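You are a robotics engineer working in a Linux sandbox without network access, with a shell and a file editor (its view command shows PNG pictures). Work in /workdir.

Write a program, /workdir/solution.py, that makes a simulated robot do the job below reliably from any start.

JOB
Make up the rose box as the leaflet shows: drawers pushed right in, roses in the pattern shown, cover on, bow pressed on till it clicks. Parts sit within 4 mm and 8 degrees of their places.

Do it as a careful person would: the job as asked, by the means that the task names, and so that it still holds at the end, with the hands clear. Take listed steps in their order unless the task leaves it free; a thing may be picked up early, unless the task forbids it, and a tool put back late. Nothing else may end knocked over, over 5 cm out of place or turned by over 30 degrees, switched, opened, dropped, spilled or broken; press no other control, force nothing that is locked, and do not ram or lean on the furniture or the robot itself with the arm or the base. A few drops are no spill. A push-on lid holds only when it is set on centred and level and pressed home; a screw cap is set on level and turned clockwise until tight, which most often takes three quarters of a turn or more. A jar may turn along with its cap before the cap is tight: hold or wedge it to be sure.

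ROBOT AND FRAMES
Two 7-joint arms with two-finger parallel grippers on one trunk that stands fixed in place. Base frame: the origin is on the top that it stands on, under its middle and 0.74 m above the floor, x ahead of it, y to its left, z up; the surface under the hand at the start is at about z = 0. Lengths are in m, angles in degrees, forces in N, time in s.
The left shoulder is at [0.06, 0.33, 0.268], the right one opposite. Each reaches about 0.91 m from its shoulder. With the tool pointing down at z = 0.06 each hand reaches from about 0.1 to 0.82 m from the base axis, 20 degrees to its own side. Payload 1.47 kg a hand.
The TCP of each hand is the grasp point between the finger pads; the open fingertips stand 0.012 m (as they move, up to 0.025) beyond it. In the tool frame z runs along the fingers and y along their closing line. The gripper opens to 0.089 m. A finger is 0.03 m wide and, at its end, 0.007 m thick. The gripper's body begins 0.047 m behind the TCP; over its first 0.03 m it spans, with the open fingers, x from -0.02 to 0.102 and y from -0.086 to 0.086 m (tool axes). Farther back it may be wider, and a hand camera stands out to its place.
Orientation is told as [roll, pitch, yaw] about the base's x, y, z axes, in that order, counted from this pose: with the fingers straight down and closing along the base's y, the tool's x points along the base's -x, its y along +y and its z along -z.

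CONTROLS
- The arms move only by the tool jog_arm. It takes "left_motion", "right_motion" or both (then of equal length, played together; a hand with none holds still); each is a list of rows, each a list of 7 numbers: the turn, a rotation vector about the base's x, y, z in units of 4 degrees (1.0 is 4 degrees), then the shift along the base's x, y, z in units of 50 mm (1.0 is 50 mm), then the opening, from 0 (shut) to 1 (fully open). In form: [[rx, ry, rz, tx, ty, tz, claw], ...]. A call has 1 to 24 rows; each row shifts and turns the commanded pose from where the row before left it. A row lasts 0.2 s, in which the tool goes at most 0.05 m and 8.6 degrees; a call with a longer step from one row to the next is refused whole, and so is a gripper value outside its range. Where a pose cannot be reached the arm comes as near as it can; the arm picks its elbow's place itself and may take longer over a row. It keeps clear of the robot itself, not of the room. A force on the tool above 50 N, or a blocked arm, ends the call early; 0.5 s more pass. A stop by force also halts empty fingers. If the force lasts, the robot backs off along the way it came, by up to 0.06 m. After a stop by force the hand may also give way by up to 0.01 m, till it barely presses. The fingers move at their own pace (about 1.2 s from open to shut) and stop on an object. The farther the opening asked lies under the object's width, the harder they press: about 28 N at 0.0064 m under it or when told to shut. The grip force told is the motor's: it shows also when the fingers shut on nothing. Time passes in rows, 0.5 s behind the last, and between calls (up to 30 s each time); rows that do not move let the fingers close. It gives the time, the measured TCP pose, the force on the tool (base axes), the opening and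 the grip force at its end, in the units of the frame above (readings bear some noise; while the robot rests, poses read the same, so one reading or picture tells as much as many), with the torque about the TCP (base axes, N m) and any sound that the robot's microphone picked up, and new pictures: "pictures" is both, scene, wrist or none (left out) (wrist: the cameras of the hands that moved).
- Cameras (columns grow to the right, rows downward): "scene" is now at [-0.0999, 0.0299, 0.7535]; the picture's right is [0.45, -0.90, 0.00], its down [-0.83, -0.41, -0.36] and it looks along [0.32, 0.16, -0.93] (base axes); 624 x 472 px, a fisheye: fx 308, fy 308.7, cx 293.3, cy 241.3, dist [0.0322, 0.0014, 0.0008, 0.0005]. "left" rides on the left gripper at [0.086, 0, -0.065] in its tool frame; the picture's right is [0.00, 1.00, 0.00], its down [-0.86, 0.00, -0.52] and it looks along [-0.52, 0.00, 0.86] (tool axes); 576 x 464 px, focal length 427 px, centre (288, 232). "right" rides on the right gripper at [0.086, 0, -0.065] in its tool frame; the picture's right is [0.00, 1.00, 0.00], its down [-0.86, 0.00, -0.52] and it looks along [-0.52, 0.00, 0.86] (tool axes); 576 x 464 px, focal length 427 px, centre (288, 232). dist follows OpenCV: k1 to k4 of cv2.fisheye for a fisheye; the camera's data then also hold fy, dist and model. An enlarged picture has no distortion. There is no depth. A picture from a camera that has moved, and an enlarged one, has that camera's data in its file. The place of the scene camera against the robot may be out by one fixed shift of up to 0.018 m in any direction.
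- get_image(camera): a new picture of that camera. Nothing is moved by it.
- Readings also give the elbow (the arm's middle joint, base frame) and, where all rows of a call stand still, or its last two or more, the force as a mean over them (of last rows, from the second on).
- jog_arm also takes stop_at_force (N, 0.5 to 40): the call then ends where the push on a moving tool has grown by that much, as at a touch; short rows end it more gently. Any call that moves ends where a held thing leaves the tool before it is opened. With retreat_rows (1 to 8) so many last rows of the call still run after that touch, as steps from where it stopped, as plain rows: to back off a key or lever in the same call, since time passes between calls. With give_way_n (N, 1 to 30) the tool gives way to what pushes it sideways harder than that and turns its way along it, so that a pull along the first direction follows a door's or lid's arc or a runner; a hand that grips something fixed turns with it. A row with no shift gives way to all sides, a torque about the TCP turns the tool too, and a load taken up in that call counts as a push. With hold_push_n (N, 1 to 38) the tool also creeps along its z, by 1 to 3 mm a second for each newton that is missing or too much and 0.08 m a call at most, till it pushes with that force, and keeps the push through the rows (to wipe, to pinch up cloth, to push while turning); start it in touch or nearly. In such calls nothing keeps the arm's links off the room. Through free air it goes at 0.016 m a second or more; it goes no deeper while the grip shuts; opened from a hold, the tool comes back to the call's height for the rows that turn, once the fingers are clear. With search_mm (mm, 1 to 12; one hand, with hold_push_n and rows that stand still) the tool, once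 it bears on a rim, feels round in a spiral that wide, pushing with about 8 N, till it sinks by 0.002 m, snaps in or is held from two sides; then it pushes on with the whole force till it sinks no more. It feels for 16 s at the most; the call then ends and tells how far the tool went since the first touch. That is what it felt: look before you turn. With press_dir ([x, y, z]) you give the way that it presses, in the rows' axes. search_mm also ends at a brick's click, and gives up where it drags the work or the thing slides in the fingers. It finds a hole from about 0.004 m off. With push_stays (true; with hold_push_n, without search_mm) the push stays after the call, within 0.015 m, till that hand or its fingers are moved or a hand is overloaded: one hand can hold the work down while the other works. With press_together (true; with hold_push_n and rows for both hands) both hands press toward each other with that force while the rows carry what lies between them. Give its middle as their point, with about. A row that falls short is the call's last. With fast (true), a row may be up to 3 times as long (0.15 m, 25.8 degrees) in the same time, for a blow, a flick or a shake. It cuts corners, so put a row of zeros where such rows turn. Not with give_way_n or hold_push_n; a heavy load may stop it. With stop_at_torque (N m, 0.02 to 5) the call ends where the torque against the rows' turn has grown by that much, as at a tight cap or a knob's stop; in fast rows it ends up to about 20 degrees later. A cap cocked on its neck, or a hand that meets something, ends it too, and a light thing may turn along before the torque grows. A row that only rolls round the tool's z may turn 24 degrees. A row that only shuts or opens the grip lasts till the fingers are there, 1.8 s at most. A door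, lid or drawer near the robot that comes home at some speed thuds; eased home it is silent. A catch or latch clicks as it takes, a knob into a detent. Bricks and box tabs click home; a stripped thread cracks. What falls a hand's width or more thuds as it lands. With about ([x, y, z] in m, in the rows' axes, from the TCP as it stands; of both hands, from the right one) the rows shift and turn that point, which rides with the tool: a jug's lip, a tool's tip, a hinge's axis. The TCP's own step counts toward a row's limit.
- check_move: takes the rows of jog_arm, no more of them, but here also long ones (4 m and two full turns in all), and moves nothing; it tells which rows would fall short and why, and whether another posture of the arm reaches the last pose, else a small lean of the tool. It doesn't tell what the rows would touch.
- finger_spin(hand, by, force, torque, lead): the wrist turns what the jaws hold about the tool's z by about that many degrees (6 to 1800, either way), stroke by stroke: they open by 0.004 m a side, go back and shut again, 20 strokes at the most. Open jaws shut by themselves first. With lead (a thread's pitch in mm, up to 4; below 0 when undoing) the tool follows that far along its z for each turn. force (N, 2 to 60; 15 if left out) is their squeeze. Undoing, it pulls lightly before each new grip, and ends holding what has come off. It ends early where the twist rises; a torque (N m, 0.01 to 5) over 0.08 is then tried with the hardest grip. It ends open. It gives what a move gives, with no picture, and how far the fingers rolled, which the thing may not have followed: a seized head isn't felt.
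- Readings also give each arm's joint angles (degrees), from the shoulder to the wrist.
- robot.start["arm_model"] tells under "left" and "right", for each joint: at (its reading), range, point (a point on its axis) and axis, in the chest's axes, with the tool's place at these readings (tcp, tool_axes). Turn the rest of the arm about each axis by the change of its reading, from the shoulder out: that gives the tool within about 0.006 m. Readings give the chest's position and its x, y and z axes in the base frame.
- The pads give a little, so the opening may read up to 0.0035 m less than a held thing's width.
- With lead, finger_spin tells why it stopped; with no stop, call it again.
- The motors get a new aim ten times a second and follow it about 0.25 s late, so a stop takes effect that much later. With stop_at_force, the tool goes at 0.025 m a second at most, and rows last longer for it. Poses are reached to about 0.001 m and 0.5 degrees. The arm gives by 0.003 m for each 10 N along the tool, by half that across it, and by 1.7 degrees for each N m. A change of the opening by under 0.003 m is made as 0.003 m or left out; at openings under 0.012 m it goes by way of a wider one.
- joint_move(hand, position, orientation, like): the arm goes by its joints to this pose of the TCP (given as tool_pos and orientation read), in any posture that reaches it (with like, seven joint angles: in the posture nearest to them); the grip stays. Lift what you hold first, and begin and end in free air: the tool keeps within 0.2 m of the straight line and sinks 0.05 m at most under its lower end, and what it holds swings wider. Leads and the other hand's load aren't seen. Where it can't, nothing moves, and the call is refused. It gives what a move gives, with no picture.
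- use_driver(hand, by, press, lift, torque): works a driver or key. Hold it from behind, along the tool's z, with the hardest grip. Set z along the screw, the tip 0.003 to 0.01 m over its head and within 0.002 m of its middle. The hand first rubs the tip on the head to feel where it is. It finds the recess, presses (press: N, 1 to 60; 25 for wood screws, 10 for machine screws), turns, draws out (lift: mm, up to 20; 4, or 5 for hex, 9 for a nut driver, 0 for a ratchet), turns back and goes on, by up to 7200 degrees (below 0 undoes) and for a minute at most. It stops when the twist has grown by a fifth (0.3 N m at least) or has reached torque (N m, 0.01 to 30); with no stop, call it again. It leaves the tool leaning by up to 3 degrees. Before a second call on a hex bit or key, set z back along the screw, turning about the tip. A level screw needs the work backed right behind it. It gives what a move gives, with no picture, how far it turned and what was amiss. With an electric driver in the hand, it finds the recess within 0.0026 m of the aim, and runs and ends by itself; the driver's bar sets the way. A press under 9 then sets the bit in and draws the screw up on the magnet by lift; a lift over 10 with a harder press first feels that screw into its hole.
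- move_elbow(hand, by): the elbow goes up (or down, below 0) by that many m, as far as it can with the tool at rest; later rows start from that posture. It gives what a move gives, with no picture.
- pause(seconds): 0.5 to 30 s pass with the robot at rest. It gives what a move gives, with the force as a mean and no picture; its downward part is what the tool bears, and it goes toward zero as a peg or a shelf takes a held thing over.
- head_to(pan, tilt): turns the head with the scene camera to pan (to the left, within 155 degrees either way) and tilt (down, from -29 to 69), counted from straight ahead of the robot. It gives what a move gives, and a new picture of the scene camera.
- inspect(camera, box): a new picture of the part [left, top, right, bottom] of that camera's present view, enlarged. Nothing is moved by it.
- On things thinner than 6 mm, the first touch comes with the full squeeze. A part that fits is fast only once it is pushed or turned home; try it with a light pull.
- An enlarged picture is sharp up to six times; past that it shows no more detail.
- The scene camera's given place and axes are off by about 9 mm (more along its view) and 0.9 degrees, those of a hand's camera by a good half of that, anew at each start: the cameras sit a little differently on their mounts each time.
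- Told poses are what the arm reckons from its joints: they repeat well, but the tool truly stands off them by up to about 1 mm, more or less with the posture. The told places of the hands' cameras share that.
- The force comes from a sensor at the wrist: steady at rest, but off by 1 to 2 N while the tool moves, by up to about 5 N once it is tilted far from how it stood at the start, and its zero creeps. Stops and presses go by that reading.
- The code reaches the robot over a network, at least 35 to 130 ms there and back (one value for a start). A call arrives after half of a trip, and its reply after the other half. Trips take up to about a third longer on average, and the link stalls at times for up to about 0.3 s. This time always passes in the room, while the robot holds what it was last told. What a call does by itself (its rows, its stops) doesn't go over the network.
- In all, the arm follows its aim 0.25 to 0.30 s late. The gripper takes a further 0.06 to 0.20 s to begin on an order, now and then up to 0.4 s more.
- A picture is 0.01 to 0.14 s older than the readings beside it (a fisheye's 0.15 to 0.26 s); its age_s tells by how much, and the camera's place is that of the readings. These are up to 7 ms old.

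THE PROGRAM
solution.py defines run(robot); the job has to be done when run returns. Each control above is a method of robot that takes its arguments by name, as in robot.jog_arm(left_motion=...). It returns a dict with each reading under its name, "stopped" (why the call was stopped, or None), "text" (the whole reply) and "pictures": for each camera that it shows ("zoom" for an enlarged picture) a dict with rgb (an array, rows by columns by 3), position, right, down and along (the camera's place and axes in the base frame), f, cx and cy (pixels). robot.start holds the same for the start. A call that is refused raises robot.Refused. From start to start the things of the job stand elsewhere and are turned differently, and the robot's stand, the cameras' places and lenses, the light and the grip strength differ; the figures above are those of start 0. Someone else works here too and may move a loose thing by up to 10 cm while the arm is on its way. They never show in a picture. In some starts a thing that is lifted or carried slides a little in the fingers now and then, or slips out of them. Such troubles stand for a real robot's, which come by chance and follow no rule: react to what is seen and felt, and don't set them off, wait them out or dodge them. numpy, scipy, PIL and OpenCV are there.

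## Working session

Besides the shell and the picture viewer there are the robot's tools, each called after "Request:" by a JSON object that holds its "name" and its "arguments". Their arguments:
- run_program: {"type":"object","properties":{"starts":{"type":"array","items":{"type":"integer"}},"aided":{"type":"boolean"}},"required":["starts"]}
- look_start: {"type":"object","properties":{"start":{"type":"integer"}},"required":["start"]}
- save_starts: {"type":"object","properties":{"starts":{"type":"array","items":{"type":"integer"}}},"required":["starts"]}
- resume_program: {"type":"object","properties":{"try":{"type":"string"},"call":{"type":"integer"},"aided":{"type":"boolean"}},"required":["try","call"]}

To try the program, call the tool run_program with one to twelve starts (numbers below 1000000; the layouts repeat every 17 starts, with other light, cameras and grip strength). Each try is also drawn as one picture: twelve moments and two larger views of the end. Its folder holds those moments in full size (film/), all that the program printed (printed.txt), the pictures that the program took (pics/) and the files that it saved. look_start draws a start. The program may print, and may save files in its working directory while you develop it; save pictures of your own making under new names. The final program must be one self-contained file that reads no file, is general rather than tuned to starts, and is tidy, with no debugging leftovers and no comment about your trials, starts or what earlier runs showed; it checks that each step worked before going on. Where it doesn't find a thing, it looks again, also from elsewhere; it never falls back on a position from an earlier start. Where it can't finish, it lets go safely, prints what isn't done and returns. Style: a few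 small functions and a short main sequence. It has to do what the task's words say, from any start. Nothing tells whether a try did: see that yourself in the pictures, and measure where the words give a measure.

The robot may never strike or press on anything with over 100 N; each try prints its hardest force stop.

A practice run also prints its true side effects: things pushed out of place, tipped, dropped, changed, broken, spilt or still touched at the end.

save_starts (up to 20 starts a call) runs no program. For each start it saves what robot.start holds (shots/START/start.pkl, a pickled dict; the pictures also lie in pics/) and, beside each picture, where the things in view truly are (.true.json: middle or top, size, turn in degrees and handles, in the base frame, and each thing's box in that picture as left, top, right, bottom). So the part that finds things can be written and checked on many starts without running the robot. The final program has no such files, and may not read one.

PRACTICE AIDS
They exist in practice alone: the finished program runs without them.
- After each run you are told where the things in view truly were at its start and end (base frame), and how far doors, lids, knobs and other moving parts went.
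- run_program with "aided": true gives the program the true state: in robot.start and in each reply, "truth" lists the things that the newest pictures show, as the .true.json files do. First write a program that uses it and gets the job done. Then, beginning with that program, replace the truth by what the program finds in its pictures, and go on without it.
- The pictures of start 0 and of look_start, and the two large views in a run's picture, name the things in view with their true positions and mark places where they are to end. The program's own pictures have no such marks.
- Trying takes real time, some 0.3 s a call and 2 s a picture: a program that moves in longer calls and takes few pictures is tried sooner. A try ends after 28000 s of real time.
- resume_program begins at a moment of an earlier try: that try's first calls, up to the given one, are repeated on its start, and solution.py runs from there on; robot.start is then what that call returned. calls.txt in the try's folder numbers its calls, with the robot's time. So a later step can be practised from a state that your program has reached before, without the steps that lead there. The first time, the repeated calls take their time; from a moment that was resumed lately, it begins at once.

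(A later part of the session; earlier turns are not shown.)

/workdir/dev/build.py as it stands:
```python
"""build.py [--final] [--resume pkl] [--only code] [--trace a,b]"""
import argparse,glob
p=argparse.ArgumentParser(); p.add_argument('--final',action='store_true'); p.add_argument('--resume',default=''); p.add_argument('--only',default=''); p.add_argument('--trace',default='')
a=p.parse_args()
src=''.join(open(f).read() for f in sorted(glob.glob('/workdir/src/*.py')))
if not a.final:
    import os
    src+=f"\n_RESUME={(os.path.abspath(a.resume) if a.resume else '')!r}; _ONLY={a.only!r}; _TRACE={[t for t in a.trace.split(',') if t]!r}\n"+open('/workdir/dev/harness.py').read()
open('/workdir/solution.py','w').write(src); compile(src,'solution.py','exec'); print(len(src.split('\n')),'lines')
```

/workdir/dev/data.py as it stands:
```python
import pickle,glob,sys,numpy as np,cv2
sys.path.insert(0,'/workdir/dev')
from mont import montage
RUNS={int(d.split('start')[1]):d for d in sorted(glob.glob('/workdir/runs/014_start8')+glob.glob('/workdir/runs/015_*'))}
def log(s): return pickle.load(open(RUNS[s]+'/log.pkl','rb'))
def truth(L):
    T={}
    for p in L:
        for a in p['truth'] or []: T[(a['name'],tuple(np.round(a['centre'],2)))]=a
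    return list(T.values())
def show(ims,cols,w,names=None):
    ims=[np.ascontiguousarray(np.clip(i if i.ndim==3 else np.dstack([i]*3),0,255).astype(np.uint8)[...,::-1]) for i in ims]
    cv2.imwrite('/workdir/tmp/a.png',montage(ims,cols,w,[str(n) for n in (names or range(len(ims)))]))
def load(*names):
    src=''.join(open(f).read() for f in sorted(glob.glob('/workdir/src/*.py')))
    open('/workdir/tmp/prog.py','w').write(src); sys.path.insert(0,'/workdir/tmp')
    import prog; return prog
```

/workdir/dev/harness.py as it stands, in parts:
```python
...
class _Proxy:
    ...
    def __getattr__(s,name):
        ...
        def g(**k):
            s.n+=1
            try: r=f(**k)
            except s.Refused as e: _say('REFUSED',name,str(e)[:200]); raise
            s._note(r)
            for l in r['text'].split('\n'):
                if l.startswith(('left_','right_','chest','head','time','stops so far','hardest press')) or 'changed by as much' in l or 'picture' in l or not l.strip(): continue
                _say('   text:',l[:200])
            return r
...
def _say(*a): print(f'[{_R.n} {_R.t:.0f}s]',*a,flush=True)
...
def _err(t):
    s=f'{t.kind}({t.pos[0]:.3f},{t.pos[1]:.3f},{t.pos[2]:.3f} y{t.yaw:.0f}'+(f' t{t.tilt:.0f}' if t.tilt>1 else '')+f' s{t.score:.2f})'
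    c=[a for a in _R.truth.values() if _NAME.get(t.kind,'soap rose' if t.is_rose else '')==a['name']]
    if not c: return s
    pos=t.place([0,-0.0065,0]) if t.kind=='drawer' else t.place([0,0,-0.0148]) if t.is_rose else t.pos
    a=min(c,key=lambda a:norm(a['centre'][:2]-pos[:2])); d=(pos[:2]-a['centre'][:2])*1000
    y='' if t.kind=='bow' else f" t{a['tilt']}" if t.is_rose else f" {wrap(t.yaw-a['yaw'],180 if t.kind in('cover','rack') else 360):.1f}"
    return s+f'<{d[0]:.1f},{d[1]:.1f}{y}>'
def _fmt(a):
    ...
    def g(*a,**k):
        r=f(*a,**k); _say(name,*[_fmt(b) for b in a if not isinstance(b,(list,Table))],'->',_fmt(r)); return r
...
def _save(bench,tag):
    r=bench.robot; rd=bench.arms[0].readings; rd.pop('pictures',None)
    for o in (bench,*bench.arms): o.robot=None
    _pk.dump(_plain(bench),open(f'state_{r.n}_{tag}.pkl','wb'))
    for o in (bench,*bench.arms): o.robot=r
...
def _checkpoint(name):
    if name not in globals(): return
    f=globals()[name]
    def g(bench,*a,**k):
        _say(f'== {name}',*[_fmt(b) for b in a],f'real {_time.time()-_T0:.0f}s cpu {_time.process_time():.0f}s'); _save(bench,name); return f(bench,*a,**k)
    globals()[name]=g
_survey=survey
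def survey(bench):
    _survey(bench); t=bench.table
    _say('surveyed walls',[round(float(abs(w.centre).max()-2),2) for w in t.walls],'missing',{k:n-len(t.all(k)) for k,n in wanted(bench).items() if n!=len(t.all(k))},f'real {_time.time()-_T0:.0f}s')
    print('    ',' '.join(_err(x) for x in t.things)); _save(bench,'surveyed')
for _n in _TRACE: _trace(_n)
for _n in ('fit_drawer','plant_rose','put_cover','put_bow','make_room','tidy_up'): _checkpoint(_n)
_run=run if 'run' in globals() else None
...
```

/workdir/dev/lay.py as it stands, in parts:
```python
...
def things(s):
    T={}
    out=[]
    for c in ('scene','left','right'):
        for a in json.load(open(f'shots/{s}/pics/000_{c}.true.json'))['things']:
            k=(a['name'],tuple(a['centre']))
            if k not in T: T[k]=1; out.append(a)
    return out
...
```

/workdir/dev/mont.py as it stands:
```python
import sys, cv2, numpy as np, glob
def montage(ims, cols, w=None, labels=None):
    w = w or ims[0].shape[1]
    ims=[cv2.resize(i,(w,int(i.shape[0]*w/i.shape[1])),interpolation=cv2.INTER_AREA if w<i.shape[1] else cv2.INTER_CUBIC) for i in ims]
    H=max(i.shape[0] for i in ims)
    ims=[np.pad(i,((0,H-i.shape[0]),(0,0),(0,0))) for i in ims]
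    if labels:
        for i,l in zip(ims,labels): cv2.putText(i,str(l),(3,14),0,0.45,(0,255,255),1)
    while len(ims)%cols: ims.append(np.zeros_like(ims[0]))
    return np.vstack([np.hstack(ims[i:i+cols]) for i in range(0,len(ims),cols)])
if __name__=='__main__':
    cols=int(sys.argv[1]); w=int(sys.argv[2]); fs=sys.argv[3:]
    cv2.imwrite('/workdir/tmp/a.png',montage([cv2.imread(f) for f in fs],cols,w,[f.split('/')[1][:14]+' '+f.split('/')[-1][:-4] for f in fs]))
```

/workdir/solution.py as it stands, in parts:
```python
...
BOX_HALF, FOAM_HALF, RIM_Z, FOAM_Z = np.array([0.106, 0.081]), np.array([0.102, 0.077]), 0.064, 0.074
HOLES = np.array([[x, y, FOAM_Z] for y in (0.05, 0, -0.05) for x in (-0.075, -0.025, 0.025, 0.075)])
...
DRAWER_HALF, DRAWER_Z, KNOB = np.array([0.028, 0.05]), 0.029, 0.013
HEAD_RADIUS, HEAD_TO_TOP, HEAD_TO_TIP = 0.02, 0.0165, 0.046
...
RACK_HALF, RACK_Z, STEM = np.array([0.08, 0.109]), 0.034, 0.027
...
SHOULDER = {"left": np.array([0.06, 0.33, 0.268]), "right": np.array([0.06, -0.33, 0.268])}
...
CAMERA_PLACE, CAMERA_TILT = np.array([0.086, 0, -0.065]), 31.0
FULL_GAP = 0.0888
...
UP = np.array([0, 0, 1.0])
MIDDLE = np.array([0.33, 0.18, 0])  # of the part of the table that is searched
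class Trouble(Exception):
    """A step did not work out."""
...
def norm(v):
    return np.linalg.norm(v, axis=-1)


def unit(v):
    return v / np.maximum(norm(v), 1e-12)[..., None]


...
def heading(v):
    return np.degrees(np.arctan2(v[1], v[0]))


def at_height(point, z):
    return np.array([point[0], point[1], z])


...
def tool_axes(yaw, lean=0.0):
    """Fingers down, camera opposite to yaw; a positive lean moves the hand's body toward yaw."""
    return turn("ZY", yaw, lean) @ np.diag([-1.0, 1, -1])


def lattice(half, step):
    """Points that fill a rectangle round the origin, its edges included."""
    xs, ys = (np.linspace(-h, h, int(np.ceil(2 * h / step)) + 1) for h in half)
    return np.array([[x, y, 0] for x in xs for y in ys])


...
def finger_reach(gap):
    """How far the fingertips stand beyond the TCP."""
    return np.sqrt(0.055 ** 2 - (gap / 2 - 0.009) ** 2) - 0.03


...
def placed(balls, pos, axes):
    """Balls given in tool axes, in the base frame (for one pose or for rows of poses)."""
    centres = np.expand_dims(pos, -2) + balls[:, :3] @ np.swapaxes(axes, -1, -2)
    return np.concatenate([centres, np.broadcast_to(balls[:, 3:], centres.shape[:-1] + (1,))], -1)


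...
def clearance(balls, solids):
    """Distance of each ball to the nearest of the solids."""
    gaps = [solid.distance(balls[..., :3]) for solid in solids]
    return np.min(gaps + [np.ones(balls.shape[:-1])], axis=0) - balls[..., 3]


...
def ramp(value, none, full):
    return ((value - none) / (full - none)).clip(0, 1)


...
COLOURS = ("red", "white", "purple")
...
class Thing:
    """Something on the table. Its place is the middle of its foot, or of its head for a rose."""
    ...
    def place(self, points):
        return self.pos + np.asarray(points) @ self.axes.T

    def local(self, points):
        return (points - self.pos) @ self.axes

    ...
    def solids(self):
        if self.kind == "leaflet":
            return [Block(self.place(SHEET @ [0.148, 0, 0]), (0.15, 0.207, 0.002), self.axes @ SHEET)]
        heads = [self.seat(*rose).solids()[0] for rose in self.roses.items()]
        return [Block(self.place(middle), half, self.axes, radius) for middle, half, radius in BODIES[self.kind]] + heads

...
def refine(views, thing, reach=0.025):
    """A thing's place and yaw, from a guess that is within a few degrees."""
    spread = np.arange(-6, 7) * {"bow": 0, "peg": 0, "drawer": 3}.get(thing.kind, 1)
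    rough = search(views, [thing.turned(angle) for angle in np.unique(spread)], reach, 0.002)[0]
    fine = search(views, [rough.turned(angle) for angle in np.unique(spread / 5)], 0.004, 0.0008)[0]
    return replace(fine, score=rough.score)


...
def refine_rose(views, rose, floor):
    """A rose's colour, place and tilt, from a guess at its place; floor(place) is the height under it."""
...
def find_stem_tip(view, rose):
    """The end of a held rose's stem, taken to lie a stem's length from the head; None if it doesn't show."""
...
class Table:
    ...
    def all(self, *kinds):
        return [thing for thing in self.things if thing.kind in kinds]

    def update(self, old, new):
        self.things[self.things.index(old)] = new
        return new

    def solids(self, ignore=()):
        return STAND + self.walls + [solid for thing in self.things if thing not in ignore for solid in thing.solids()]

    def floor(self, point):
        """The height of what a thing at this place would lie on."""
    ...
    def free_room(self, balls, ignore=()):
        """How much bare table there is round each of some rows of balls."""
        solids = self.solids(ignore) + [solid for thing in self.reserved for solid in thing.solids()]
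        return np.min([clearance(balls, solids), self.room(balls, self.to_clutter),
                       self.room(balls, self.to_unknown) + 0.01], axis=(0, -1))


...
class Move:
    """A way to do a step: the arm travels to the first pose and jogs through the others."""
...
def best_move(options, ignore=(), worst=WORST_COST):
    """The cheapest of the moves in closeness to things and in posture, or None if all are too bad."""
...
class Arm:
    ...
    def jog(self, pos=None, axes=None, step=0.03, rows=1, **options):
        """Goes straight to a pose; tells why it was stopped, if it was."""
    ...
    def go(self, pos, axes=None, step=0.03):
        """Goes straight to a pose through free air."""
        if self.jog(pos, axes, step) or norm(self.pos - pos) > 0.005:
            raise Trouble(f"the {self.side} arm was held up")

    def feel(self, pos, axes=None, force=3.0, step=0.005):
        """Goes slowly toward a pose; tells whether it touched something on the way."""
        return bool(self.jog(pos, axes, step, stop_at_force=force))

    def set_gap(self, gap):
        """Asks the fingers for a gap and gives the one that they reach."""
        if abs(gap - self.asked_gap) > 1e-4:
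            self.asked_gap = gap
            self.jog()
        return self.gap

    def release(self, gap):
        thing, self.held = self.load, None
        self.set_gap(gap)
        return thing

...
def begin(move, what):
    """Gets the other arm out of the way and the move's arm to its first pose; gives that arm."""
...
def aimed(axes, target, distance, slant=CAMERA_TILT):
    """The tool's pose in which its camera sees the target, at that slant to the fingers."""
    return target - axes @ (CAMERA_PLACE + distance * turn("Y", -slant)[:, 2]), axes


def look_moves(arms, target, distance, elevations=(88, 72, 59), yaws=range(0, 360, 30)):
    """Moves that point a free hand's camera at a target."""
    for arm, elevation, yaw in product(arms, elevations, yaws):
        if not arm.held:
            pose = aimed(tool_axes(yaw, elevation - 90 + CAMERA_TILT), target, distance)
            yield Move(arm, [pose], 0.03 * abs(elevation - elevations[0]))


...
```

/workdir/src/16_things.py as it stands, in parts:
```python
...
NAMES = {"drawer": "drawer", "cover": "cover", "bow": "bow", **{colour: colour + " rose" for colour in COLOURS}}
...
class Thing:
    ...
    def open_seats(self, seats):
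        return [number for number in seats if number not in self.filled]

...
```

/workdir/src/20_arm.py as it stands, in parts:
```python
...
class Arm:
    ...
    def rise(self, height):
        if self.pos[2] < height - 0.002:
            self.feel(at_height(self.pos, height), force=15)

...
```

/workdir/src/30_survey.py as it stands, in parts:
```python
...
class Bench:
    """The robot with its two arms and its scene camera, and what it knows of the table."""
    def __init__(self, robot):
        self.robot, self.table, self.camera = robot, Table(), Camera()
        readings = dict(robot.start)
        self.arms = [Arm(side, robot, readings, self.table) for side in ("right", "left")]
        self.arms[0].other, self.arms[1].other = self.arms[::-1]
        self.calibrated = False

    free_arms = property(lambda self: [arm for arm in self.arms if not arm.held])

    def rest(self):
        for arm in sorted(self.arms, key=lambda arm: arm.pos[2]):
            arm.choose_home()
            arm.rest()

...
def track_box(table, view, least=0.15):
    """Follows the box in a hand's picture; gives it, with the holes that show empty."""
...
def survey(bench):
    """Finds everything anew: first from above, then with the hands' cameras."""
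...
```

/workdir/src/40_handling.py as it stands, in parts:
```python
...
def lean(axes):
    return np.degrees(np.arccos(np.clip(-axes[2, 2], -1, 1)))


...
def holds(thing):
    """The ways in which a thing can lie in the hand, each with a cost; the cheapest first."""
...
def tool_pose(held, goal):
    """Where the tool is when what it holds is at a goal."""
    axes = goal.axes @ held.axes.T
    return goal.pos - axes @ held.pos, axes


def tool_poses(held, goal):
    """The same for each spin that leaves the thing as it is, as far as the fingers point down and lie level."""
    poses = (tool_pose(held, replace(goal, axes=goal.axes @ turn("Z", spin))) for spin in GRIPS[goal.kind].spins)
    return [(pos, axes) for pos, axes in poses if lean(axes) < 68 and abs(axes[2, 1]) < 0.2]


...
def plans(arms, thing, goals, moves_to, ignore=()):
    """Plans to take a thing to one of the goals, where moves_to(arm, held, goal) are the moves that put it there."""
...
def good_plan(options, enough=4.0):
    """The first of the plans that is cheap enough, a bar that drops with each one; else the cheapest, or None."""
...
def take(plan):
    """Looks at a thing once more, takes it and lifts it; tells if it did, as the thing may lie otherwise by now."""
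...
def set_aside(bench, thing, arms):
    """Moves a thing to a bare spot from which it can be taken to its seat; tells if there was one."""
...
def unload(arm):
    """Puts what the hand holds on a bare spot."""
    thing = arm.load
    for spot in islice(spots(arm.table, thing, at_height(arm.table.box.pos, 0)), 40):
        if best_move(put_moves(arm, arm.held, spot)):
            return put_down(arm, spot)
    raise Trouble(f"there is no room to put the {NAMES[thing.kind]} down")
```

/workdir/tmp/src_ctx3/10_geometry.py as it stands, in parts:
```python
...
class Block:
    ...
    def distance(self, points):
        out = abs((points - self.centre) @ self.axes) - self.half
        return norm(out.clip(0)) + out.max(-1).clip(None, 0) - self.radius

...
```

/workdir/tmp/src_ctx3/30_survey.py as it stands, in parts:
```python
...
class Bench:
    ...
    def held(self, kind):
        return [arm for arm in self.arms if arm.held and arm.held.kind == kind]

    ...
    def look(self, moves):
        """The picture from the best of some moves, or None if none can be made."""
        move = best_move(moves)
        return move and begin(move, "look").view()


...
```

```bash
cd /workdir && cat > src/50_fitting.py <<'EOF'


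# ---------------------------------------------------------------- fitting the parts

LANE, LET_GO = 0.107, 0.041  # how far out of its seat a drawer is set down, and let go


def seat_moves(arm, held, seat):
    """Moves that show the box to the hand's camera and then bring the held part to its seat."""
    box, moves = arm.table.box, []
    part, out = box.seat(seat), -box.axes[:, 1]
    for pos, axes in tool_poses(held, part):
        upright = tool_axes(heading(-axes[:, 0]))
        if part.kind == "drawer":
            sighting = aimed(upright, box.place([SEATS[seat][1][0], 0, FOAM_Z]), 0.3, 20)
            way = [pos + LANE * out + 0.08 * UP, pos + LANE * out, pos + LET_GO * out]
        elif part.is_rose:
            sighting, way = aimed(upright, box.place(HOLES[seat]), 0.21, 18), [pos + 0.04 * UP, pos]
        elif part.kind == "cover":
            sighting, way = aimed(axes, box.place([0, 0, FOAM_Z]), 0.3, 20), [pos + 0.07 * UP, pos]
        else:
            sighting, way = aimed(upright, part.pos + 0.02 * UP, 0.2, 14), [pos + 0.04 * UP, pos]
        if lean(axes) < 47:
            moves.append(Move(arm, [sighting] + [(place, axes) for place in way], 0,
                              0.042 if part.is_rose else GRIPS[part.kind].wide, held))
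    return moves


def look_at_box(table, arms, yaws=range(0, 360, 30)):
    return track_box(table, look(look_moves(arms, table.box.place([0, 0, FOAM_Z]), 0.25, yaws=yaws)))[0]


def check_box(arm):
    """The box as known, unless the hand's camera, half hidden by a large part, shows that it has been moved."""
    known = arm.table.box
    seen = track_box(arm.table, arm.view(), 0.1)[0]
    moved = norm(seen.place(HOLES) - known.place(HOLES)).mean() > 0.004
    return seen if moved else arm.table.update(seen, known)


def fit_drawer(arm, seat, axes):
    """Slides the held drawer half way into its slot, and pushes it home by its knob."""
    known = arm.table.box
    box = check_box(arm)
    home, axes = tool_pose(arm.held, box.seat(seat))
    out = -box.axes[:, 1]
    if norm(box.pos - known.pos) > 0.01:
        raise Trouble("the box has been moved")
    arm.go(home + LANE * out + 0.08 * UP, axes)
    arm.feel(home + LANE * out - 0.012 * UP, axes)
    level = (arm.pos[2] + 0.004 - home[2]) * UP
    if not -0.008 < level[2] < 0.006:
        raise Trouble("the drawer does not come down on the table")
    arm.go(home + LANE * out + level, axes)
    _say('before', arm.readings[arm.side + '_ft_force'], level)
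    arm.feel(home + 0.09 * out + level, axes, force=8)
    arm.jog(rows=3)
    _say('entered', arm.readings[arm.side + '_ft_force'])
    if arm.feel(home + LET_GO * out + level, axes, force=8):
        raise Trouble("the drawer jams")
    drawer = arm.release(0.067)
    arm.table.things.append(drawer)
    arm.feel(arm.pos + 0.06 * out + 0.002 * UP, force=6)
    arm.set_gap(0)
    knob = box.seat(seat).place([0, -DRAWER_HALF[1] - KNOB, 0])
    push = at_height(knob + 0.012 * out, 0.012) - 0.022 * axes[:, 2]
    arm.feel(push, axes, force=10, step=0.004)
    reached = arm.pos + 0.022 * axes[:, 2]
    arm.go(arm.pos + 0.02 * out, step=0.01)
    arm.go(arm.pos + 0.13 * UP)
    arm.set_gap(FULL_GAP)
    box = look_at_box(arm.table, [arm])
    _say('pushed to', box.local(reached)[1] + BOX_HALF[1])
    arm.table.things.remove(drawer)


def aim_rose(arm, tip, axes):
    """Notes where the held rose's stem ends, and gives the tool's axes, near these, that stand it upright."""
    stem = unit(arm.held.pos - tip)
    arm.held = replace(arm.held, pos=tip + HEAD_TO_TIP * stem,
                       axes=Rotation.align_vectors(stem, arm.held.axes[:, 2])[0].as_matrix() @ arm.held.axes)
    spin = Rotation.align_vectors(UP, axes @ stem)[0].as_rotvec()
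    return Rotation.from_rotvec(spin * ramp(np.degrees(norm(spin)), 3, 8)).as_matrix() @ axes


def plant_rose(arm, seat, axes):
    """Sticks the held rose into its hole; where its stem meets the foam, the height tells how to aim better."""
    table, sighting = arm.table, (arm.pos, arm.axes)
    view = arm.view()
    known = table.box
    box, holes = track_box(table, view)
    if norm(box.pos - known.pos) > 0.015:
        raise Trouble("the box has been moved")
    hole = at_height(holes.get(seat, box.place(HOLES[seat])), FOAM_Z)
    seen = find_stem_tip(view, arm.load)
    tip = (seen - arm.pos) @ arm.axes if seen is not None else arm.held.place([0, 0, -HEAD_TO_TIP])
    _say('tip', (tip * 1000).round(1), (arm.held.place([0, 0, -HEAD_TO_TIP]) * 1000).round(1), seen is not None, seat in holes, len(holes))
    axes = aim_rose(arm, tip, axes)
    for offset in ((0, 0), (0, 0), (-3, 0), (3, 0), (0, 3), (0, -3)):
        above = hole - axes @ (tip + np.r_[offset, 0] / 1000)
        arm.go(above + 0.012 * UP, axes)
        arm.feel(above - (STEM + 0.004) * UP, axes)
        depth = above[2] - arm.pos[2]
        _say('depth', round(depth, 4), arm.readings[arm.side + '_ft_force'])
        if depth > 0.015:
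            break
        ray = tip - CAMERA_PLACE
        tip = tip + ray * np.clip(depth - 0.001, -0.01, 0.01) / (axes @ ray)[2]
        arm.go(arm.pos + (0.01 + max(depth, 0)) * UP)
    else:
        raise Trouble("a rose does not find its hole")
    arm.release(0.042)
    arm.go(arm.pos + 0.04 * UP, step=0.01)
    arm.go(*sighting)
    rose = refine_rose([arm.view()], box.seat(seat), table.floor)
    _say('planted', _err(rose), (rose.pos - box.seat(seat).pos).round(4))
    if rose.tilt > 10 or norm(rose.pos - box.seat(seat).pos) > 0.012 or rose.score < 0.3:
        raise Trouble("a rose does not stand in its hole")


def put_cover(arm, seat, axes):
    box = check_box(arm)
    pos, axes = max(tool_poses(arm.held, box.seat(seat)), key=lambda pose: pose[1][:, 0] @ axes[:, 0])
    arm.go(pos + 0.06 * UP, axes)
    arm.feel(pos - 0.004 * UP, axes)
    _say('cover', (arm.pos - pos).round(4), arm.readings[arm.side + '_ft_force'], arm.readings[arm.side + '_ft_torque'])
    if arm.pos[2] > pos[2] + 0.004:
        raise Trouble("the cover does not go on")
    arm.release(GRIPS["cover"].wide)
    arm.go(arm.pos + 0.08 * UP, step=0.015)


def put_bow(arm, seat, axes):
    box = arm.table.box
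    peg = refine([arm.view()], Thing("peg", box.seat(14).pos), 0.02)
    _say('peg', (peg.pos - box.seat(14).pos).round(4), peg.score)
    pos = at_height(peg.pos, box.seat(seat).pos[2]) - axes @ arm.held.pos
    arm.go(pos + 0.03 * UP, axes)
    arm.feel(pos - 0.004 * UP, axes)
    _say('bow', (arm.pos - pos).round(4), arm.readings[arm.side + '_ft_force'])
    arm.jog(rows=6, hold_push_n=25, search_mm=4)
    _say('bow', (arm.pos - pos).round(4), arm.readings[arm.side + '_ft_force'])
    arm.release(GRIPS["bow"].wide)
    arm.go(arm.pos + 0.08 * UP, step=0.015)


FITTERS = {"drawer": fit_drawer, "cover": put_cover, "bow": put_bow, **dict.fromkeys(COLOURS, plant_rose)}
EOF
cat > src/60_room.py <<'EOF'


# ---------------------------------------------------------------- room for the drawers

def lanes(box):
    """The room that the drawers need in front of the empty slots."""
    return [Thing("lane", box.place([SEATS[seat][1][0], -BOX_HALF[1] - 0.064, 0]), box.axes)
            for seat in box.open_seats(STAGES["drawers"])]


def drag_moves(arms, box, shift):
    """Moves that set open fingers on the foam and slide the box along the table."""
    top = box.place([0, 0, FOAM_Z + finger_reach(FULL_GAP)])
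    return [Move(arm, [(place, tool_axes(yaw)) for place in (top + 0.09 * UP, top, top + shift)])
            for arm, yaw in product(arms, range(0, 360, 30))]


def drag_box(table, arms, goal):
    """Slides the box to a place."""
    for _ in range(3):
        box = look_at_box(table, arms)
        shift = goal - box.pos
        move = norm(shift) > 0.008 and begin(drag_moves(arms, box, shift), [box])
        if not move:
            return
        arm, (top, axes) = move.arm, move.poses[1]
        arm.set_gap(FULL_GAP)
        arm.go(top + 0.02 * UP, axes)
        if not arm.feel(top - 0.008 * UP) or arm.pos[2] > top[2] + 0.008:
            raise Trouble("the fingers miss the top of the box")
        arm.jog(rows=4, hold_push_n=10)
        arm.jog(arm.pos + shift * (1 + 0.004 / norm(shift)), step=0.006, hold_push_n=10)
        table.update(box, box.moved(shift))
        arm.go(at_height(arm.pos, top[2] + 0.09))


def clearings(table):
    """Shifts of the box, each with a cost and with the loose things that are then in the way; the cheapest first."""
    box, shifts = table.box, lattice((0.18, 0.18), 0.015)
    front = placed(np.vstack([lane.balls() for lane in lanes(box)]), shifts, np.eye(3))
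    body = placed(box.balls()[::2], shifts[:, None] * np.linspace(0.25, 1, 4)[:, None], np.eye(3))
    body, moved = body.reshape(len(shifts), -1, 4), norm(shifts) > 0.001
    costs = 12 * norm(shifts) + 1.0 * moved
    loose = [thing for thing in table.things if thing.kind in NAMES and table.floor(thing.pos) != RACK_Z]
    for balls, counts in ((front, True), (body, moved)):
        costs += np.where(counts & (table.free_room(balls, loose + [box]) < 0.002), np.inf, 0)
    blocks = np.zeros((len(shifts), len(loose)), bool)
    for i, thing in enumerate(loose):
        near = clearance(np.r_[thing.balls()], box.solids()).min()
        blocks[:, i] = moved & (clearance(body, thing.solids()).min(1) < min(0.015, near))
        blocks[:, i] |= (thing.kind != "drawer") & (clearance(front, thing.solids()).min(1) < 0.012)
        costs += blocks[:, i] * {"cover": 3.0, "drawer": 1.5, "bow": 1.5}.get(thing.kind, 2.0)
    for i in np.argsort(costs)[:np.isfinite(costs).sum()]:
        yield costs[i], shifts[i], [thing for thing, blocking in zip(loose, blocks[i]) if blocking]


def drawer_cost(arm, shift, blockers):
    """What it costs an arm to fit the drawers once the box is shifted and some things are out of the way."""
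    table, box = arm.table, arm.table.box
    drawers, moves = table.all("drawer"), []
    if norm(shift) > 0.001:
        moves.append(best_move(drag_moves([arm], box, shift), blockers + [box]))
    shifted = table.update(box, box.moved(shift))
    for seat in box.open_seats(STAGES["drawers"]):
        options = [replace(move, cost=cost) for cost, held in holds(Thing("drawer", MIDDLE))
                   for move in seat_moves(arm, held, seat)]
        moves.append(all(moves) and best_move(options, blockers + drawers))
    table.update(shifted, box)
    far = sum(norm((drawer.pos - SHOULDER[arm.side])[:2]) > 0.72 for drawer in drawers)
    return sum(move.cost - 1 for move in moves) + 2 * far if all(moves) else np.inf


def make_room(bench):
    """Shifts the box, and takes things out of the way, so that the drawers can go in."""
    table, best, tried = bench.table, None, []
    for cost, shift, blockers in clearings(table):
        if len(tried) > 30 or (best and best[0] < cost + 1):
            break
        if all(norm(shift - other) > 0.025 for other in tried):
            tried.append(shift)
            for arm in bench.free_arms:
                total = cost + drawer_cost(arm, shift, blockers)
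                best = (total, shift, blockers, arm) if total < (best[0] if best else np.inf) else best
    if not best:
        raise Trouble("there is no room for the drawers to go in")
    _, shift, blockers, worker = best
    _say('room', round(best[0], 1), shift.round(3), _fmt(blockers), worker.side, len(tried))
    box = table.box
    table.reserved = [box.moved(share * shift) for share in (0, 0.5, 1)] + lanes(box.moved(shift))
    for thing in sorted(blockers, key=lambda thing: thing.kind not in ("drawer", "bow")):
        lifting = worker.other in bench.free_arms and good_plan(plans([worker.other], thing, [thing], put_moves))
        if thing.is_rose and lifting or not set_aside(bench, thing, bench.free_arms):
            if not (lifting and take(lifting)):
                raise Trouble(f"the {NAMES[thing.kind]} can't be got out of the way")
    if norm(shift) > 0.001:
        bench.box_place = box.pos if bench.box_place is None else bench.box_place
        drag_box(table, [worker], box.pos + shift)


def restore_room(bench):
    """Slides the box back to where it stood, if the way is free."""
    table = bench.table
    table.reserved = []
    if bench.box_place is not None:
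        shift = bench.box_place - table.box.pos
        way = placed(table.box.balls(), shift * np.linspace(0.25, 1, 4)[:, None], np.eye(3))
        free = np.cumprod(clearance(way, table.solids([table.box])).min(1) > 0.002).sum() / 4
        if free * norm(shift) > 0.025:
            drag_box(table, bench.free_arms, table.box.pos + free * shift)
        bench.box_place = None
EOF
cat > src/90_main.py <<'EOF'


# ---------------------------------------------------------------- the job

def seats_for(thing, seats):
    return [seat for seat in seats if SEATS[seat][0] == thing.kind]


def fit(arm, seats):
    """Fits the part that an arm holds into one of the seats; tells if the arm could get there."""
    for seat in seats_for(arm.held, seats):
        move = begin(seat_moves(arm, arm.held, seat))
        if move:
            FITTERS[arm.held.kind](arm, seat, move.poses[-1][1])
            arm.table.box.filled.add(seat)
            return True
    return False


def fetch(bench, seats):
    """Takes a part for one of the seats, the most awkward first, or else moves one to a better place."""
    table = bench.table
    parts = [thing for thing in table.things if seats_for(thing, seats)]
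    parts.sort(key=lambda part: (-(part.tilt > 10), table.floor(part.pos) == RACK_Z, norm(part.pos - table.box.pos)))
    if not parts:
        raise Trouble(f"no {NAMES[SEATS[seats[0]][0]]} is to be seen")
    for part in parts:
        plan = good_plan(plans(bench.free_arms, part, seats_for(part, seats), seat_moves))
        if plan:
            _say('plan', _err(part), plan.arm.side, plan.goal, round(plan.cost, 1), round(lean(plan.held.axes * -1)))
            if part.kind in ("drawer", "cover"):
                look_at_box(table, [plan.arm])
            if take(plan) and not fit(plan.arm, [plan.goal]):
                unload(plan.arm)
            return
    if not any(set_aside(bench, part, bench.free_arms) for part in parts):
        raise Trouble(f"the {NAMES[parts[0].kind]} is out of reach")


def complete(bench, seats):
    """Fills the seats of one stage."""
    for _ in range(3 * len(seats) + 2):
        empty = bench.table.box.open_seats(seats)
        if not empty:
            return
        holding = [arm for arm in bench.arms if arm.held]
        if not any(fit(arm, empty) for arm in holding):
            for arm in holding:
                if seats_for(arm.held, empty) or not bench.table.reserved:
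                    unload(arm)
            fetch(bench, empty)
    raise Trouble("a part does not go to its seat")


def assemble(bench):
    survey(bench)
    if lanes(bench.table.box):
        make_room(bench)
        complete(bench, STAGES["drawers"])
    restore_room(bench)
    for seats in STAGES.values():
        complete(bench, seats)


def back_off(bench):
    for arm in bench.arms:
        arm.rise(0.2)


def run(robot):
    bench = Bench(robot)
    for _ in range(2):
        try:
            back_off(bench)
            assemble(bench)
            break
        except Trouble as trouble:
            print(f"Looking again: {trouble}.")
    back_off(bench)
    bench.rest()
EOF
python3 - <<'EOF'
def sub(f,a,b):
    s=open(f).read(); assert a in s,(f,a); open(f,'w').write(s.replace(a,b,1))
sub('/workdir/src/30_survey.py','''        self.calibrated = False
''','''        self.calibrated = False
        self.box_place = None  # where the box stood before it was shifted
''')
H='/workdir/dev/harness.py'
sub(H,"or 'picture' in l or not l.strip()","or 'picture' in l or not l.strip() or l.startswith('taken') or 'of its own' in l or 'joints allow' in l")
sub(H,"_say('REFUSED',name,str(e)[:200]); raise","_say('REFUSED',name,k.get('hand'),np.round(k.get('position',0),2),np.round(k.get('like',0)),str(e)[:60]); raise")
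sub(H,"for _n in ('fit_drawer','plant_rose','put_cover','put_bow','make_room','tidy_up'): _checkpoint(_n)","for _n in ('fetch','make_room','restore_room'): _checkpoint(_n)")
sub(H,"_say(f'== {name}',*[_fmt(b) for b in a],f'real {_time.time()-_T0:.0f}s cpu {_time.process_time():.0f}s')","_say(f'== {name}',*[_fmt(b) for b in a],f'real {_time.time()-_T0:.0f} cpu {_time.process_time():.0f}')")
sub(H,"    _survey(bench); t=bench.table","    _save(bench,'survey'); _survey(bench); t=bench.table")
EOF
python3 dev/build.py && python3 -m pyflakes solution.py 2>/dev/null | head
```

```text
1795 lines
```

Request:
{"name": "run_program", "arguments": {"starts": [2], "aided": true}}

```text
start 2: the program crashed; ended at 72 s after 48 calls; force stops 0; side effects: none; picture: runs/017_start2/film.png
truly, at the start (base frame, m): rose box middle [0.311, -0.097, 0.037], turned -89.0 degrees; soap drawer middle [0.493, -0.175, 0.015], turned -180.0 degrees; soap drawer middle [0.528, -0.34, 0.015], turned -178.0 degrees; soap rose middle [0.467, 0.242, 0.031], turned -55.0 degrees; soap rose middle [0.351, 0.111, 0.038], turned -99.0 degrees; soap rose middle [0.342, 0.054, 0.038], turned -99.0 degrees; soap rose middle [0.302, 0.177, 0.038], turned -99.0 degrees; soap rose middle [0.293, 0.12, 0.038], turned -99.0 degrees; soap rose middle [0.285, 0.062, 0.038], turned -99.0 degrees; soap rose middle [0.379, 0.269, 0.031], turned 111.0 degrees; soap rose middle [0.236, 0.128, 0.038], turned -99.0 degrees; soap rose middle [0.227, 0.071, 0.038], turned -99.0 degrees; soap rose middle [0.187, 0.194, 0.038], turned -99.0 degrees; soap rose middle [0.179, 0.137, 0.038], turned -99.0 degrees; soap rose middle [0.17, 0.08, 0.038], turned -99.0 degrees; clear cover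 middle [0.329, -0.316, 0.037], turned 2.0 degrees
truly, at the end (base frame, m): rose box middle [0.311, -0.097, 0.037], turned -89.0 degrees; soap drawer middle [0.493, -0.175, 0.015], turned -180.0 degrees; soap drawer middle [0.528, -0.34, 0.015], turned -178.0 degrees; soap rose middle [0.467, 0.242, 0.031], turned -55.0 degrees; soap rose middle [0.351, 0.111, 0.038], turned -99.0 degrees; soap rose middle [0.342, 0.054, 0.038], turned -99.0 degrees; soap rose middle [0.302, 0.177, 0.038], turned -99.0 degrees; soap rose middle [0.293, 0.12, 0.038], turned -99.0 degrees; soap rose middle [0.285, 0.062, 0.038], turned -99.0 degrees; soap rose middle [0.379, 0.269, 0.031], turned 111.0 degrees; soap rose middle [0.236, 0.128, 0.038], turned -99.0 degrees; soap rose middle [0.227, 0.071, 0.038], turned -99.0 degrees; soap rose middle [0.187, 0.194, 0.038], turned -99.0 degrees; soap rose middle [0.179, 0.137, 0.038], turned -99.0 degrees; soap rose middle [0.17, 0.08, 0.038], turned -99.0 degrees; clear cover middle [0.329, -0.316, 0.037], turned 2.0 degrees
 s0.33) rack(0.262,0.125,0.000 y82 s0.35) cover(0.328,-0.316,0.000 y2 s0.55)<-1.2,-0.0 0.2> drawer(0.493,-0.183,0.000 y-176 s0.89)<-0.7,-1.6 3.6> drawer(0.526,-0.343,0.000 y-180 s0.84)<-1.8,3.6 -2.0> bow(0.459,-0.051,0.000 y0 s0.57) purple(0.342,0.055,0.053 y0 s0.90)<0.1,0.6 t0> purple(0.285,0.063,0.053 y0 s0.93)<-0.5,0.9 t0> purple(0.227,0.071,0.053 y0 s0.87)<-0.4,0.5 t0> purple(0.169,0.079,0.053 y0 s0.86)<-0.9,-0.5 t0> red(0.301,0.179,0.053 y0 s0.95)<-1.4,1.6 t0> red(0.185,0.195,0.053 y0 s0.89)<-1.9,0.7 t0> red(0.378,0.270,0.046 y0 s0.92)<-0.6,1.1 t0> red(0.468,0.243,0.046 y0 s0.89)<0.6,1.3 t0> white(0.293,0.121,0.053 y0 s0.89)<-0.1,0.9 t0> white(0.234,0.129,0.053 y0 s0.87)<-1.9,0.9 t0> white(0.350,0.113,0.053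 y0 s0.85)<-0.6,1.7 t0> white(0.176,0.136,0.053 y0 s0.82)<-2.6,-0.7 t0>
[48 71s] == make_room real 65 cpu 11
[48 71s] room 0.7 [0. 0. 0.] [] right 1
[48 71s] == fetch [12 13] real 66 cpu 12
Traceback (most recent call last):
  File "solution.py", line 1793, in run
    else: _run(_R)
          ~~~~^^^^
  File "solution.py", line 1694, in run
    assemble(bench)
    ~~~~~~~~^^^^^^^
  File "solution.py", line 1678, in assemble
    complete(bench, STAGES["drawers"])
    ~~~~~~~~^^^^^^^^^^^^^^^^^^^^^^^^^^
  File "solution.py", line 1670, in complete
    fetch(bench, empty)
    ~~~~~^^^^^^^^^^^^^^
  File "solution.py", line 1770, in g
    _say(f'== {name}',*[_fmt(b) for b in a],f'real {_time.time()-_T0:.0f} cpu {_time.process_time():.0f}'); _save(bench,name); return f(bench,*a,**k)
                                                                                                                                      ~^^^^^^^^^^^^^^
  File "solution.py", line 1643, in fetch
    parts.sort(key=lambda part: (-(part.tilt > 10), table.floor(part.pos) == RACK_Z, norm(part.pos - table.box.pos)))
    ~~~~~~~~~~^^^^^^^^^^^^^^^^^^^^^^^^^^^^^^^^^^^^^^^^^^^^^^^^^^^^^^^^^^^^^^^^^^^^^^^^^^^^^^^^^^^^^^^^^^^^^^^^^^^^^^^
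  File "solution.py", line 1643, in <lambda>
    parts.sort(key=lambda part: (-(part.tilt > 10), table.floor(part.pos) == RACK_Z, norm(part.pos - table.box.pos)))
                                 ^^^^^^^^^^^^^^^^^
TypeError: The numpy boolean negative, the `-` operator, is not supported, use the `~` operator or the logical_not function instead.
```

```bash
cd /workdir && sed -i 's/(-(part.tilt > 10), table/(part.tilt < 10, table/' src/90_main.py && ls runs/017_start2/ && python3 dev/build.py --resume runs/017_start2/state_48_make_room.pkl
```

```text
calls.txt
film
film.png
pics
printed.txt
solution.py
state_0_survey.pkl
state_48_fetch.pkl
state_48_make_room.pkl
state_48_surveyed.pkl
1795 lines
```

Request:
{"name": "resume_program", "arguments": {"try": "017_start2", "call": 48, "aided": true}}

```text
start 2: the program ran to its end; ended at 161 s after 54 calls; force stops 0; side effects: none; picture: runs/018_start2/film.png
truly, at the start (base frame, m): rose box middle [0.311, -0.097, 0.037], turned -89.0 degrees; soap drawer middle [0.493, -0.175, 0.015], turned -180.0 degrees; soap drawer middle [0.528, -0.34, 0.015], turned -178.0 degrees; soap rose middle [0.467, 0.242, 0.031], turned -55.0 degrees; soap rose middle [0.351, 0.111, 0.038], turned -99.0 degrees; soap rose middle [0.342, 0.054, 0.038], turned -99.0 degrees; soap rose middle [0.302, 0.177, 0.038], turned -99.0 degrees; soap rose middle [0.293, 0.12, 0.038], turned -99.0 degrees; soap rose middle [0.285, 0.062, 0.038], turned -99.0 degrees; soap rose middle [0.379, 0.269, 0.031], turned 111.0 degrees; soap rose middle [0.236, 0.128, 0.038], turned -99.0 degrees; soap rose middle [0.227, 0.071, 0.038], turned -99.0 degrees; soap rose middle [0.187, 0.194, 0.038], turned -99.0 degrees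; soap rose middle [0.179, 0.137, 0.038], turned -99.0 degrees; soap rose middle [0.17, 0.08, 0.038], turned -99.0 degrees; clear cover middle [0.329, -0.316, 0.037], turned 2.0 degrees
truly, at the end (base frame, m): rose box middle [0.311, -0.097, 0.037], turned -89.0 degrees; soap drawer middle [0.471, -0.156, 0.015], turned 177.0 degrees; soap drawer middle [0.528, -0.34, 0.015], turned -178.0 degrees; soap rose middle [0.467, 0.242, 0.031], turned -55.0 degrees; soap rose middle [0.351, 0.111, 0.038], turned -99.0 degrees; soap rose middle [0.342, 0.054, 0.038], turned -99.0 degrees; soap rose middle [0.302, 0.177, 0.038], turned -99.0 degrees; soap rose middle [0.293, 0.12, 0.038], turned -99.0 degrees; soap rose middle [0.285, 0.062, 0.038], turned -99.0 degrees; soap rose middle [0.379, 0.269, 0.031], turned 111.0 degrees; soap rose middle [0.236, 0.128, 0.038], turned -99.0 degrees; soap rose middle [0.227, 0.071, 0.038], turned -99.0 degrees; soap rose middle [0.187, 0.194, 0.038], turned -99.0 degrees; soap rose middle [0.179, 0.137, 0.038], turned -99.0 degrees; soap rose middle [0.17, 0.08, 0.038], turned -99.0 degrees; clear cover middle [0.329, -0.316, 0.037], turned 2.0 degrees
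[49 72s] == make_room real 46 cpu 0
[49 72s] room 0.7 [0. 0. 0.] [] right 1
[49 72s] == fetch [12 13] real 47 cpu 1
[49 72s] plan drawer(0.493,-0.183,0.000 y-176 s0.89)<-0.7,-1.6 3.6> right 12 1.4 180
[57 87s] TROUBLE the fingers met something above a drawer | take:1296 < fetch:1652 < complete:1670 < assemble:1678 < run:1694
Looking again: the fingers met something above a drawer.
[99 151s] surveyed walls [0.74, 0.49] missing {} real 115s
     box(0.310,-0.097,0.000 y-89 s0.88)<-0.7,0.1 -0.1> leaflet(0.547,-0.012,0.000 y-8 s0.35) rack(0.263,0.124,0.000 y81 s0.31) cover(0.328,-0.315,0.000 y2 s0.46)<-1.2,0.8 0.2> drawer(0.468,-0.163,0.000 y-180 s0.88)<-2.7,-0.3 3.0> drawer(0.526,-0.343,0.000 y177 s0.84)<-1.3,3.5 -5.0> bow(0.459,-0.051,0.000 y0 s0.63) purple(0.343,0.054,0.053 y0 s0.93)<1.2,0.2 t0> purple(0.227,0.071,0.053 y0 s0.94)<0.2,0.4 t0> purple(0.285,0.063,0.053 y0 s0.97)<0.1,0.7 t0> purple(0.169,0.080,0.053 y0 s0.97)<-1.2,0.3 t0> red(0.301,0.179,0.053 y0 s0.97)<-0.8,1.8 t0> red(0.186,0.194,0.053 y0 s0.79)<-1.0,0.2 t0> red(0.466,0.243,0.046 y0 s0.93)<-0.7,1.0 t0> red(0.377,0.270,0.046 y0 s0.88)<-1.6,0.8 t0> white(0.175,0.137,0.053 y0 s0.88)<-3.6,0.4 t0> white(0.234,0.129,0.053 y0 s0.84)<-1.5,1.0 t0> white(0.293,0.122,0.053 y0 s0.80)<-0.5,1.6 t0> white(0.351,0.113,0.053 y0 s0.81)<0.2,1.6 t0>
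[99 151s] == make_room real 115 cpu 13
[99 151s] TROUBLE there is no room for the drawers to go in | make_room:1594 < assemble:1677 < run:1694 < run:1793 < <module>:75
Looking again: there is no room for the drawers to go in.
[102 161s] END real 121s cpu 13s
```

```bash
cd /workdir && ls runs/018_start2/pics | grep png | tr '\n' ' '; head -14 runs/018_start2/calls.txt | tr '\n' ';'; sed -n 49,60p runs/018_start2/calls.txt | tr '\n' ';'; python3 dev/mont.py 2 576 $(ls runs/018_start2/pics/*right.png | sed -n 2,5p)
```

```text
060_left.png 065_right.png 068_right.png 078_scene.png 079_zoom.png 080_zoom.png 081_zoom.png 085_left.png 089_right.png 093_left.png 096_right.png 099_right.png 103_right.png 105_right.png 108_right.png 110_right.png 112_right.png 115_right.png 117_right.png 122_left.png 1 1.5 s joint_move;2 4.3 s joint_move;3 5.8 s head_to;4 5.8 s inspect;5 5.9 s inspect;6 5.9 s inspect;7 7.3 s joint_move;8 9.4 s joint_move;9 12.5 s joint_move;10 12.5 s get_image;11 14.1 s joint_move;12 14.2 s get_image;13 17.2 s joint_move;14 17.2 s get_image;49 72.2 s jog_arm;50 75.1 s joint_move;51 77.4 s joint_move;52 77.5 s get_image;53 82.7 s joint_move;54 82.8 s get_image;55 84.0 s jog_arm;56 85.4 s jog_arm;57 87.1 s jog_arm;58 92.5 s jog_arm;59 94.5 s jog_arm;60 99.2 s joint_move;
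```

View /workdir/tmp/a.png

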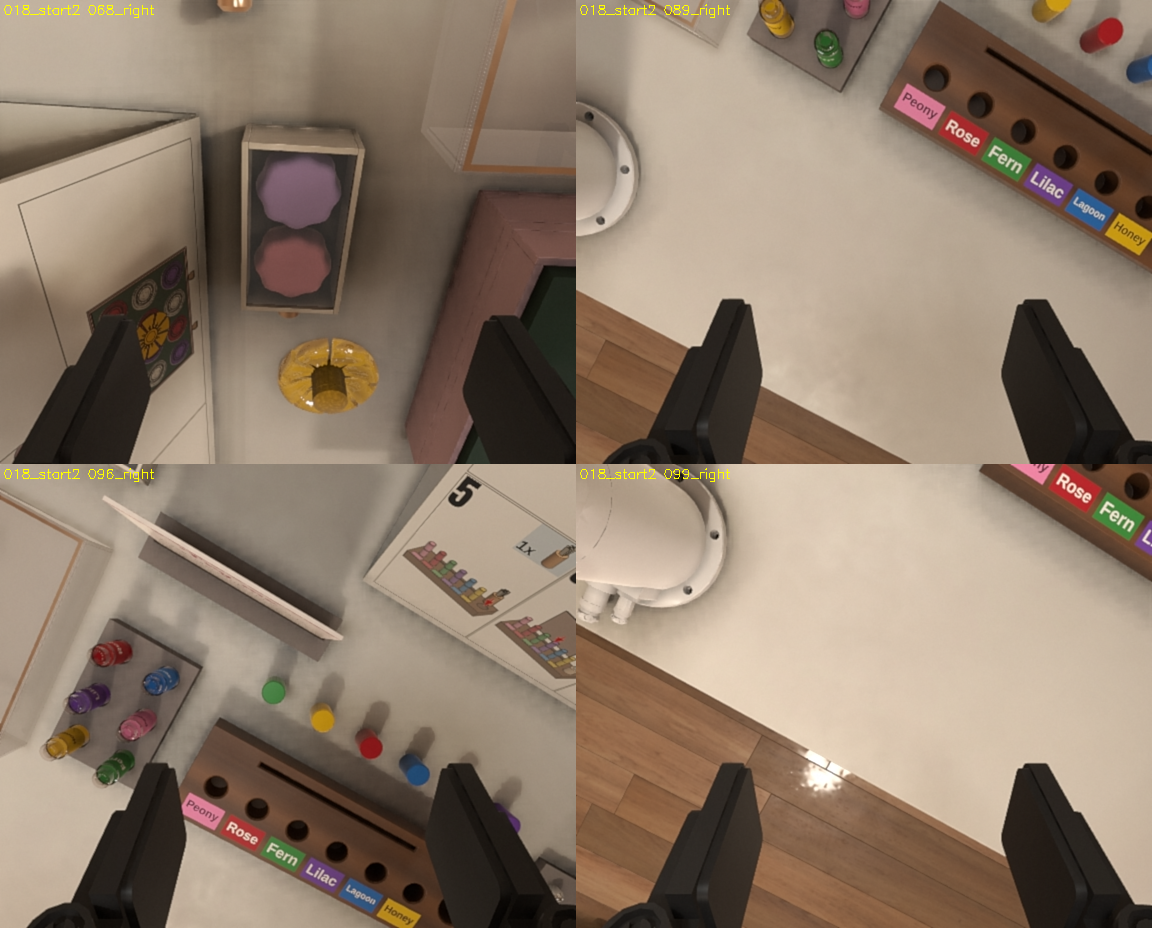

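```bash
cd /workdir && cat > dev/st.py <<'EOF'
import sys,pickle,json,glob,numpy as np,cv2
sys.path.insert(0,'/workdir/dev')
from data import load,show
P=load()
P._say=print; P._fmt=lambda l:[t.kind for t in l]; P._err=lambda t:t.kind
def state(f): return pickle.load(open(f,'rb'))
def plot(b,extra=(),scale=1):
    t=b.table; g=t.grid
    im=np.full(g.shape,255,np.uint8); im[~t.known]=(190,190,190); im[t.clutter]=(0,0,0)
    col={'box':(0,150,0),'drawer':(255,0,255),'cover':(0,150,255),'bow':(220,200,0),'rack':(140,80,0),'red':(255,0,0),'white':(100,200,200),'purple':(120,0,200),'leaflet':(255,150,150),'lane':(0,255,0)}
    for w in t.walls+P.STAND: im[w.distance(g+[0,0,0.02])<0]=(120,120,120)
    for th in list(t.things)+list(extra):
        for z in (0.01,0.05,0.1)[:3 if th.kind=='leaflet' else 2]:
            im[P.clearance(np.insert(g+[0,0,z],3,0.003,-1),th.solids())<0]=col[th.kind]
    return im[75:240][::-1,::-1]
def pic(path):
    d=json.load(open(path[:-4]+'.json')); d['rgb']=cv2.imread(path)[...,::-1].copy(); return d
if __name__=='__main__':
    bs=[state(f) for f in sys.argv[1:]]
    show([plot(b) for b in bs],min(len(bs),2),600,[f.split('/')[1] for f in sys.argv[1:]])
EOF
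python3 dev/st.py runs/017_start2/state_48_make_room.pkl runs/018_start2/state_99_make_room.pkl
```

```text
(no output)
```

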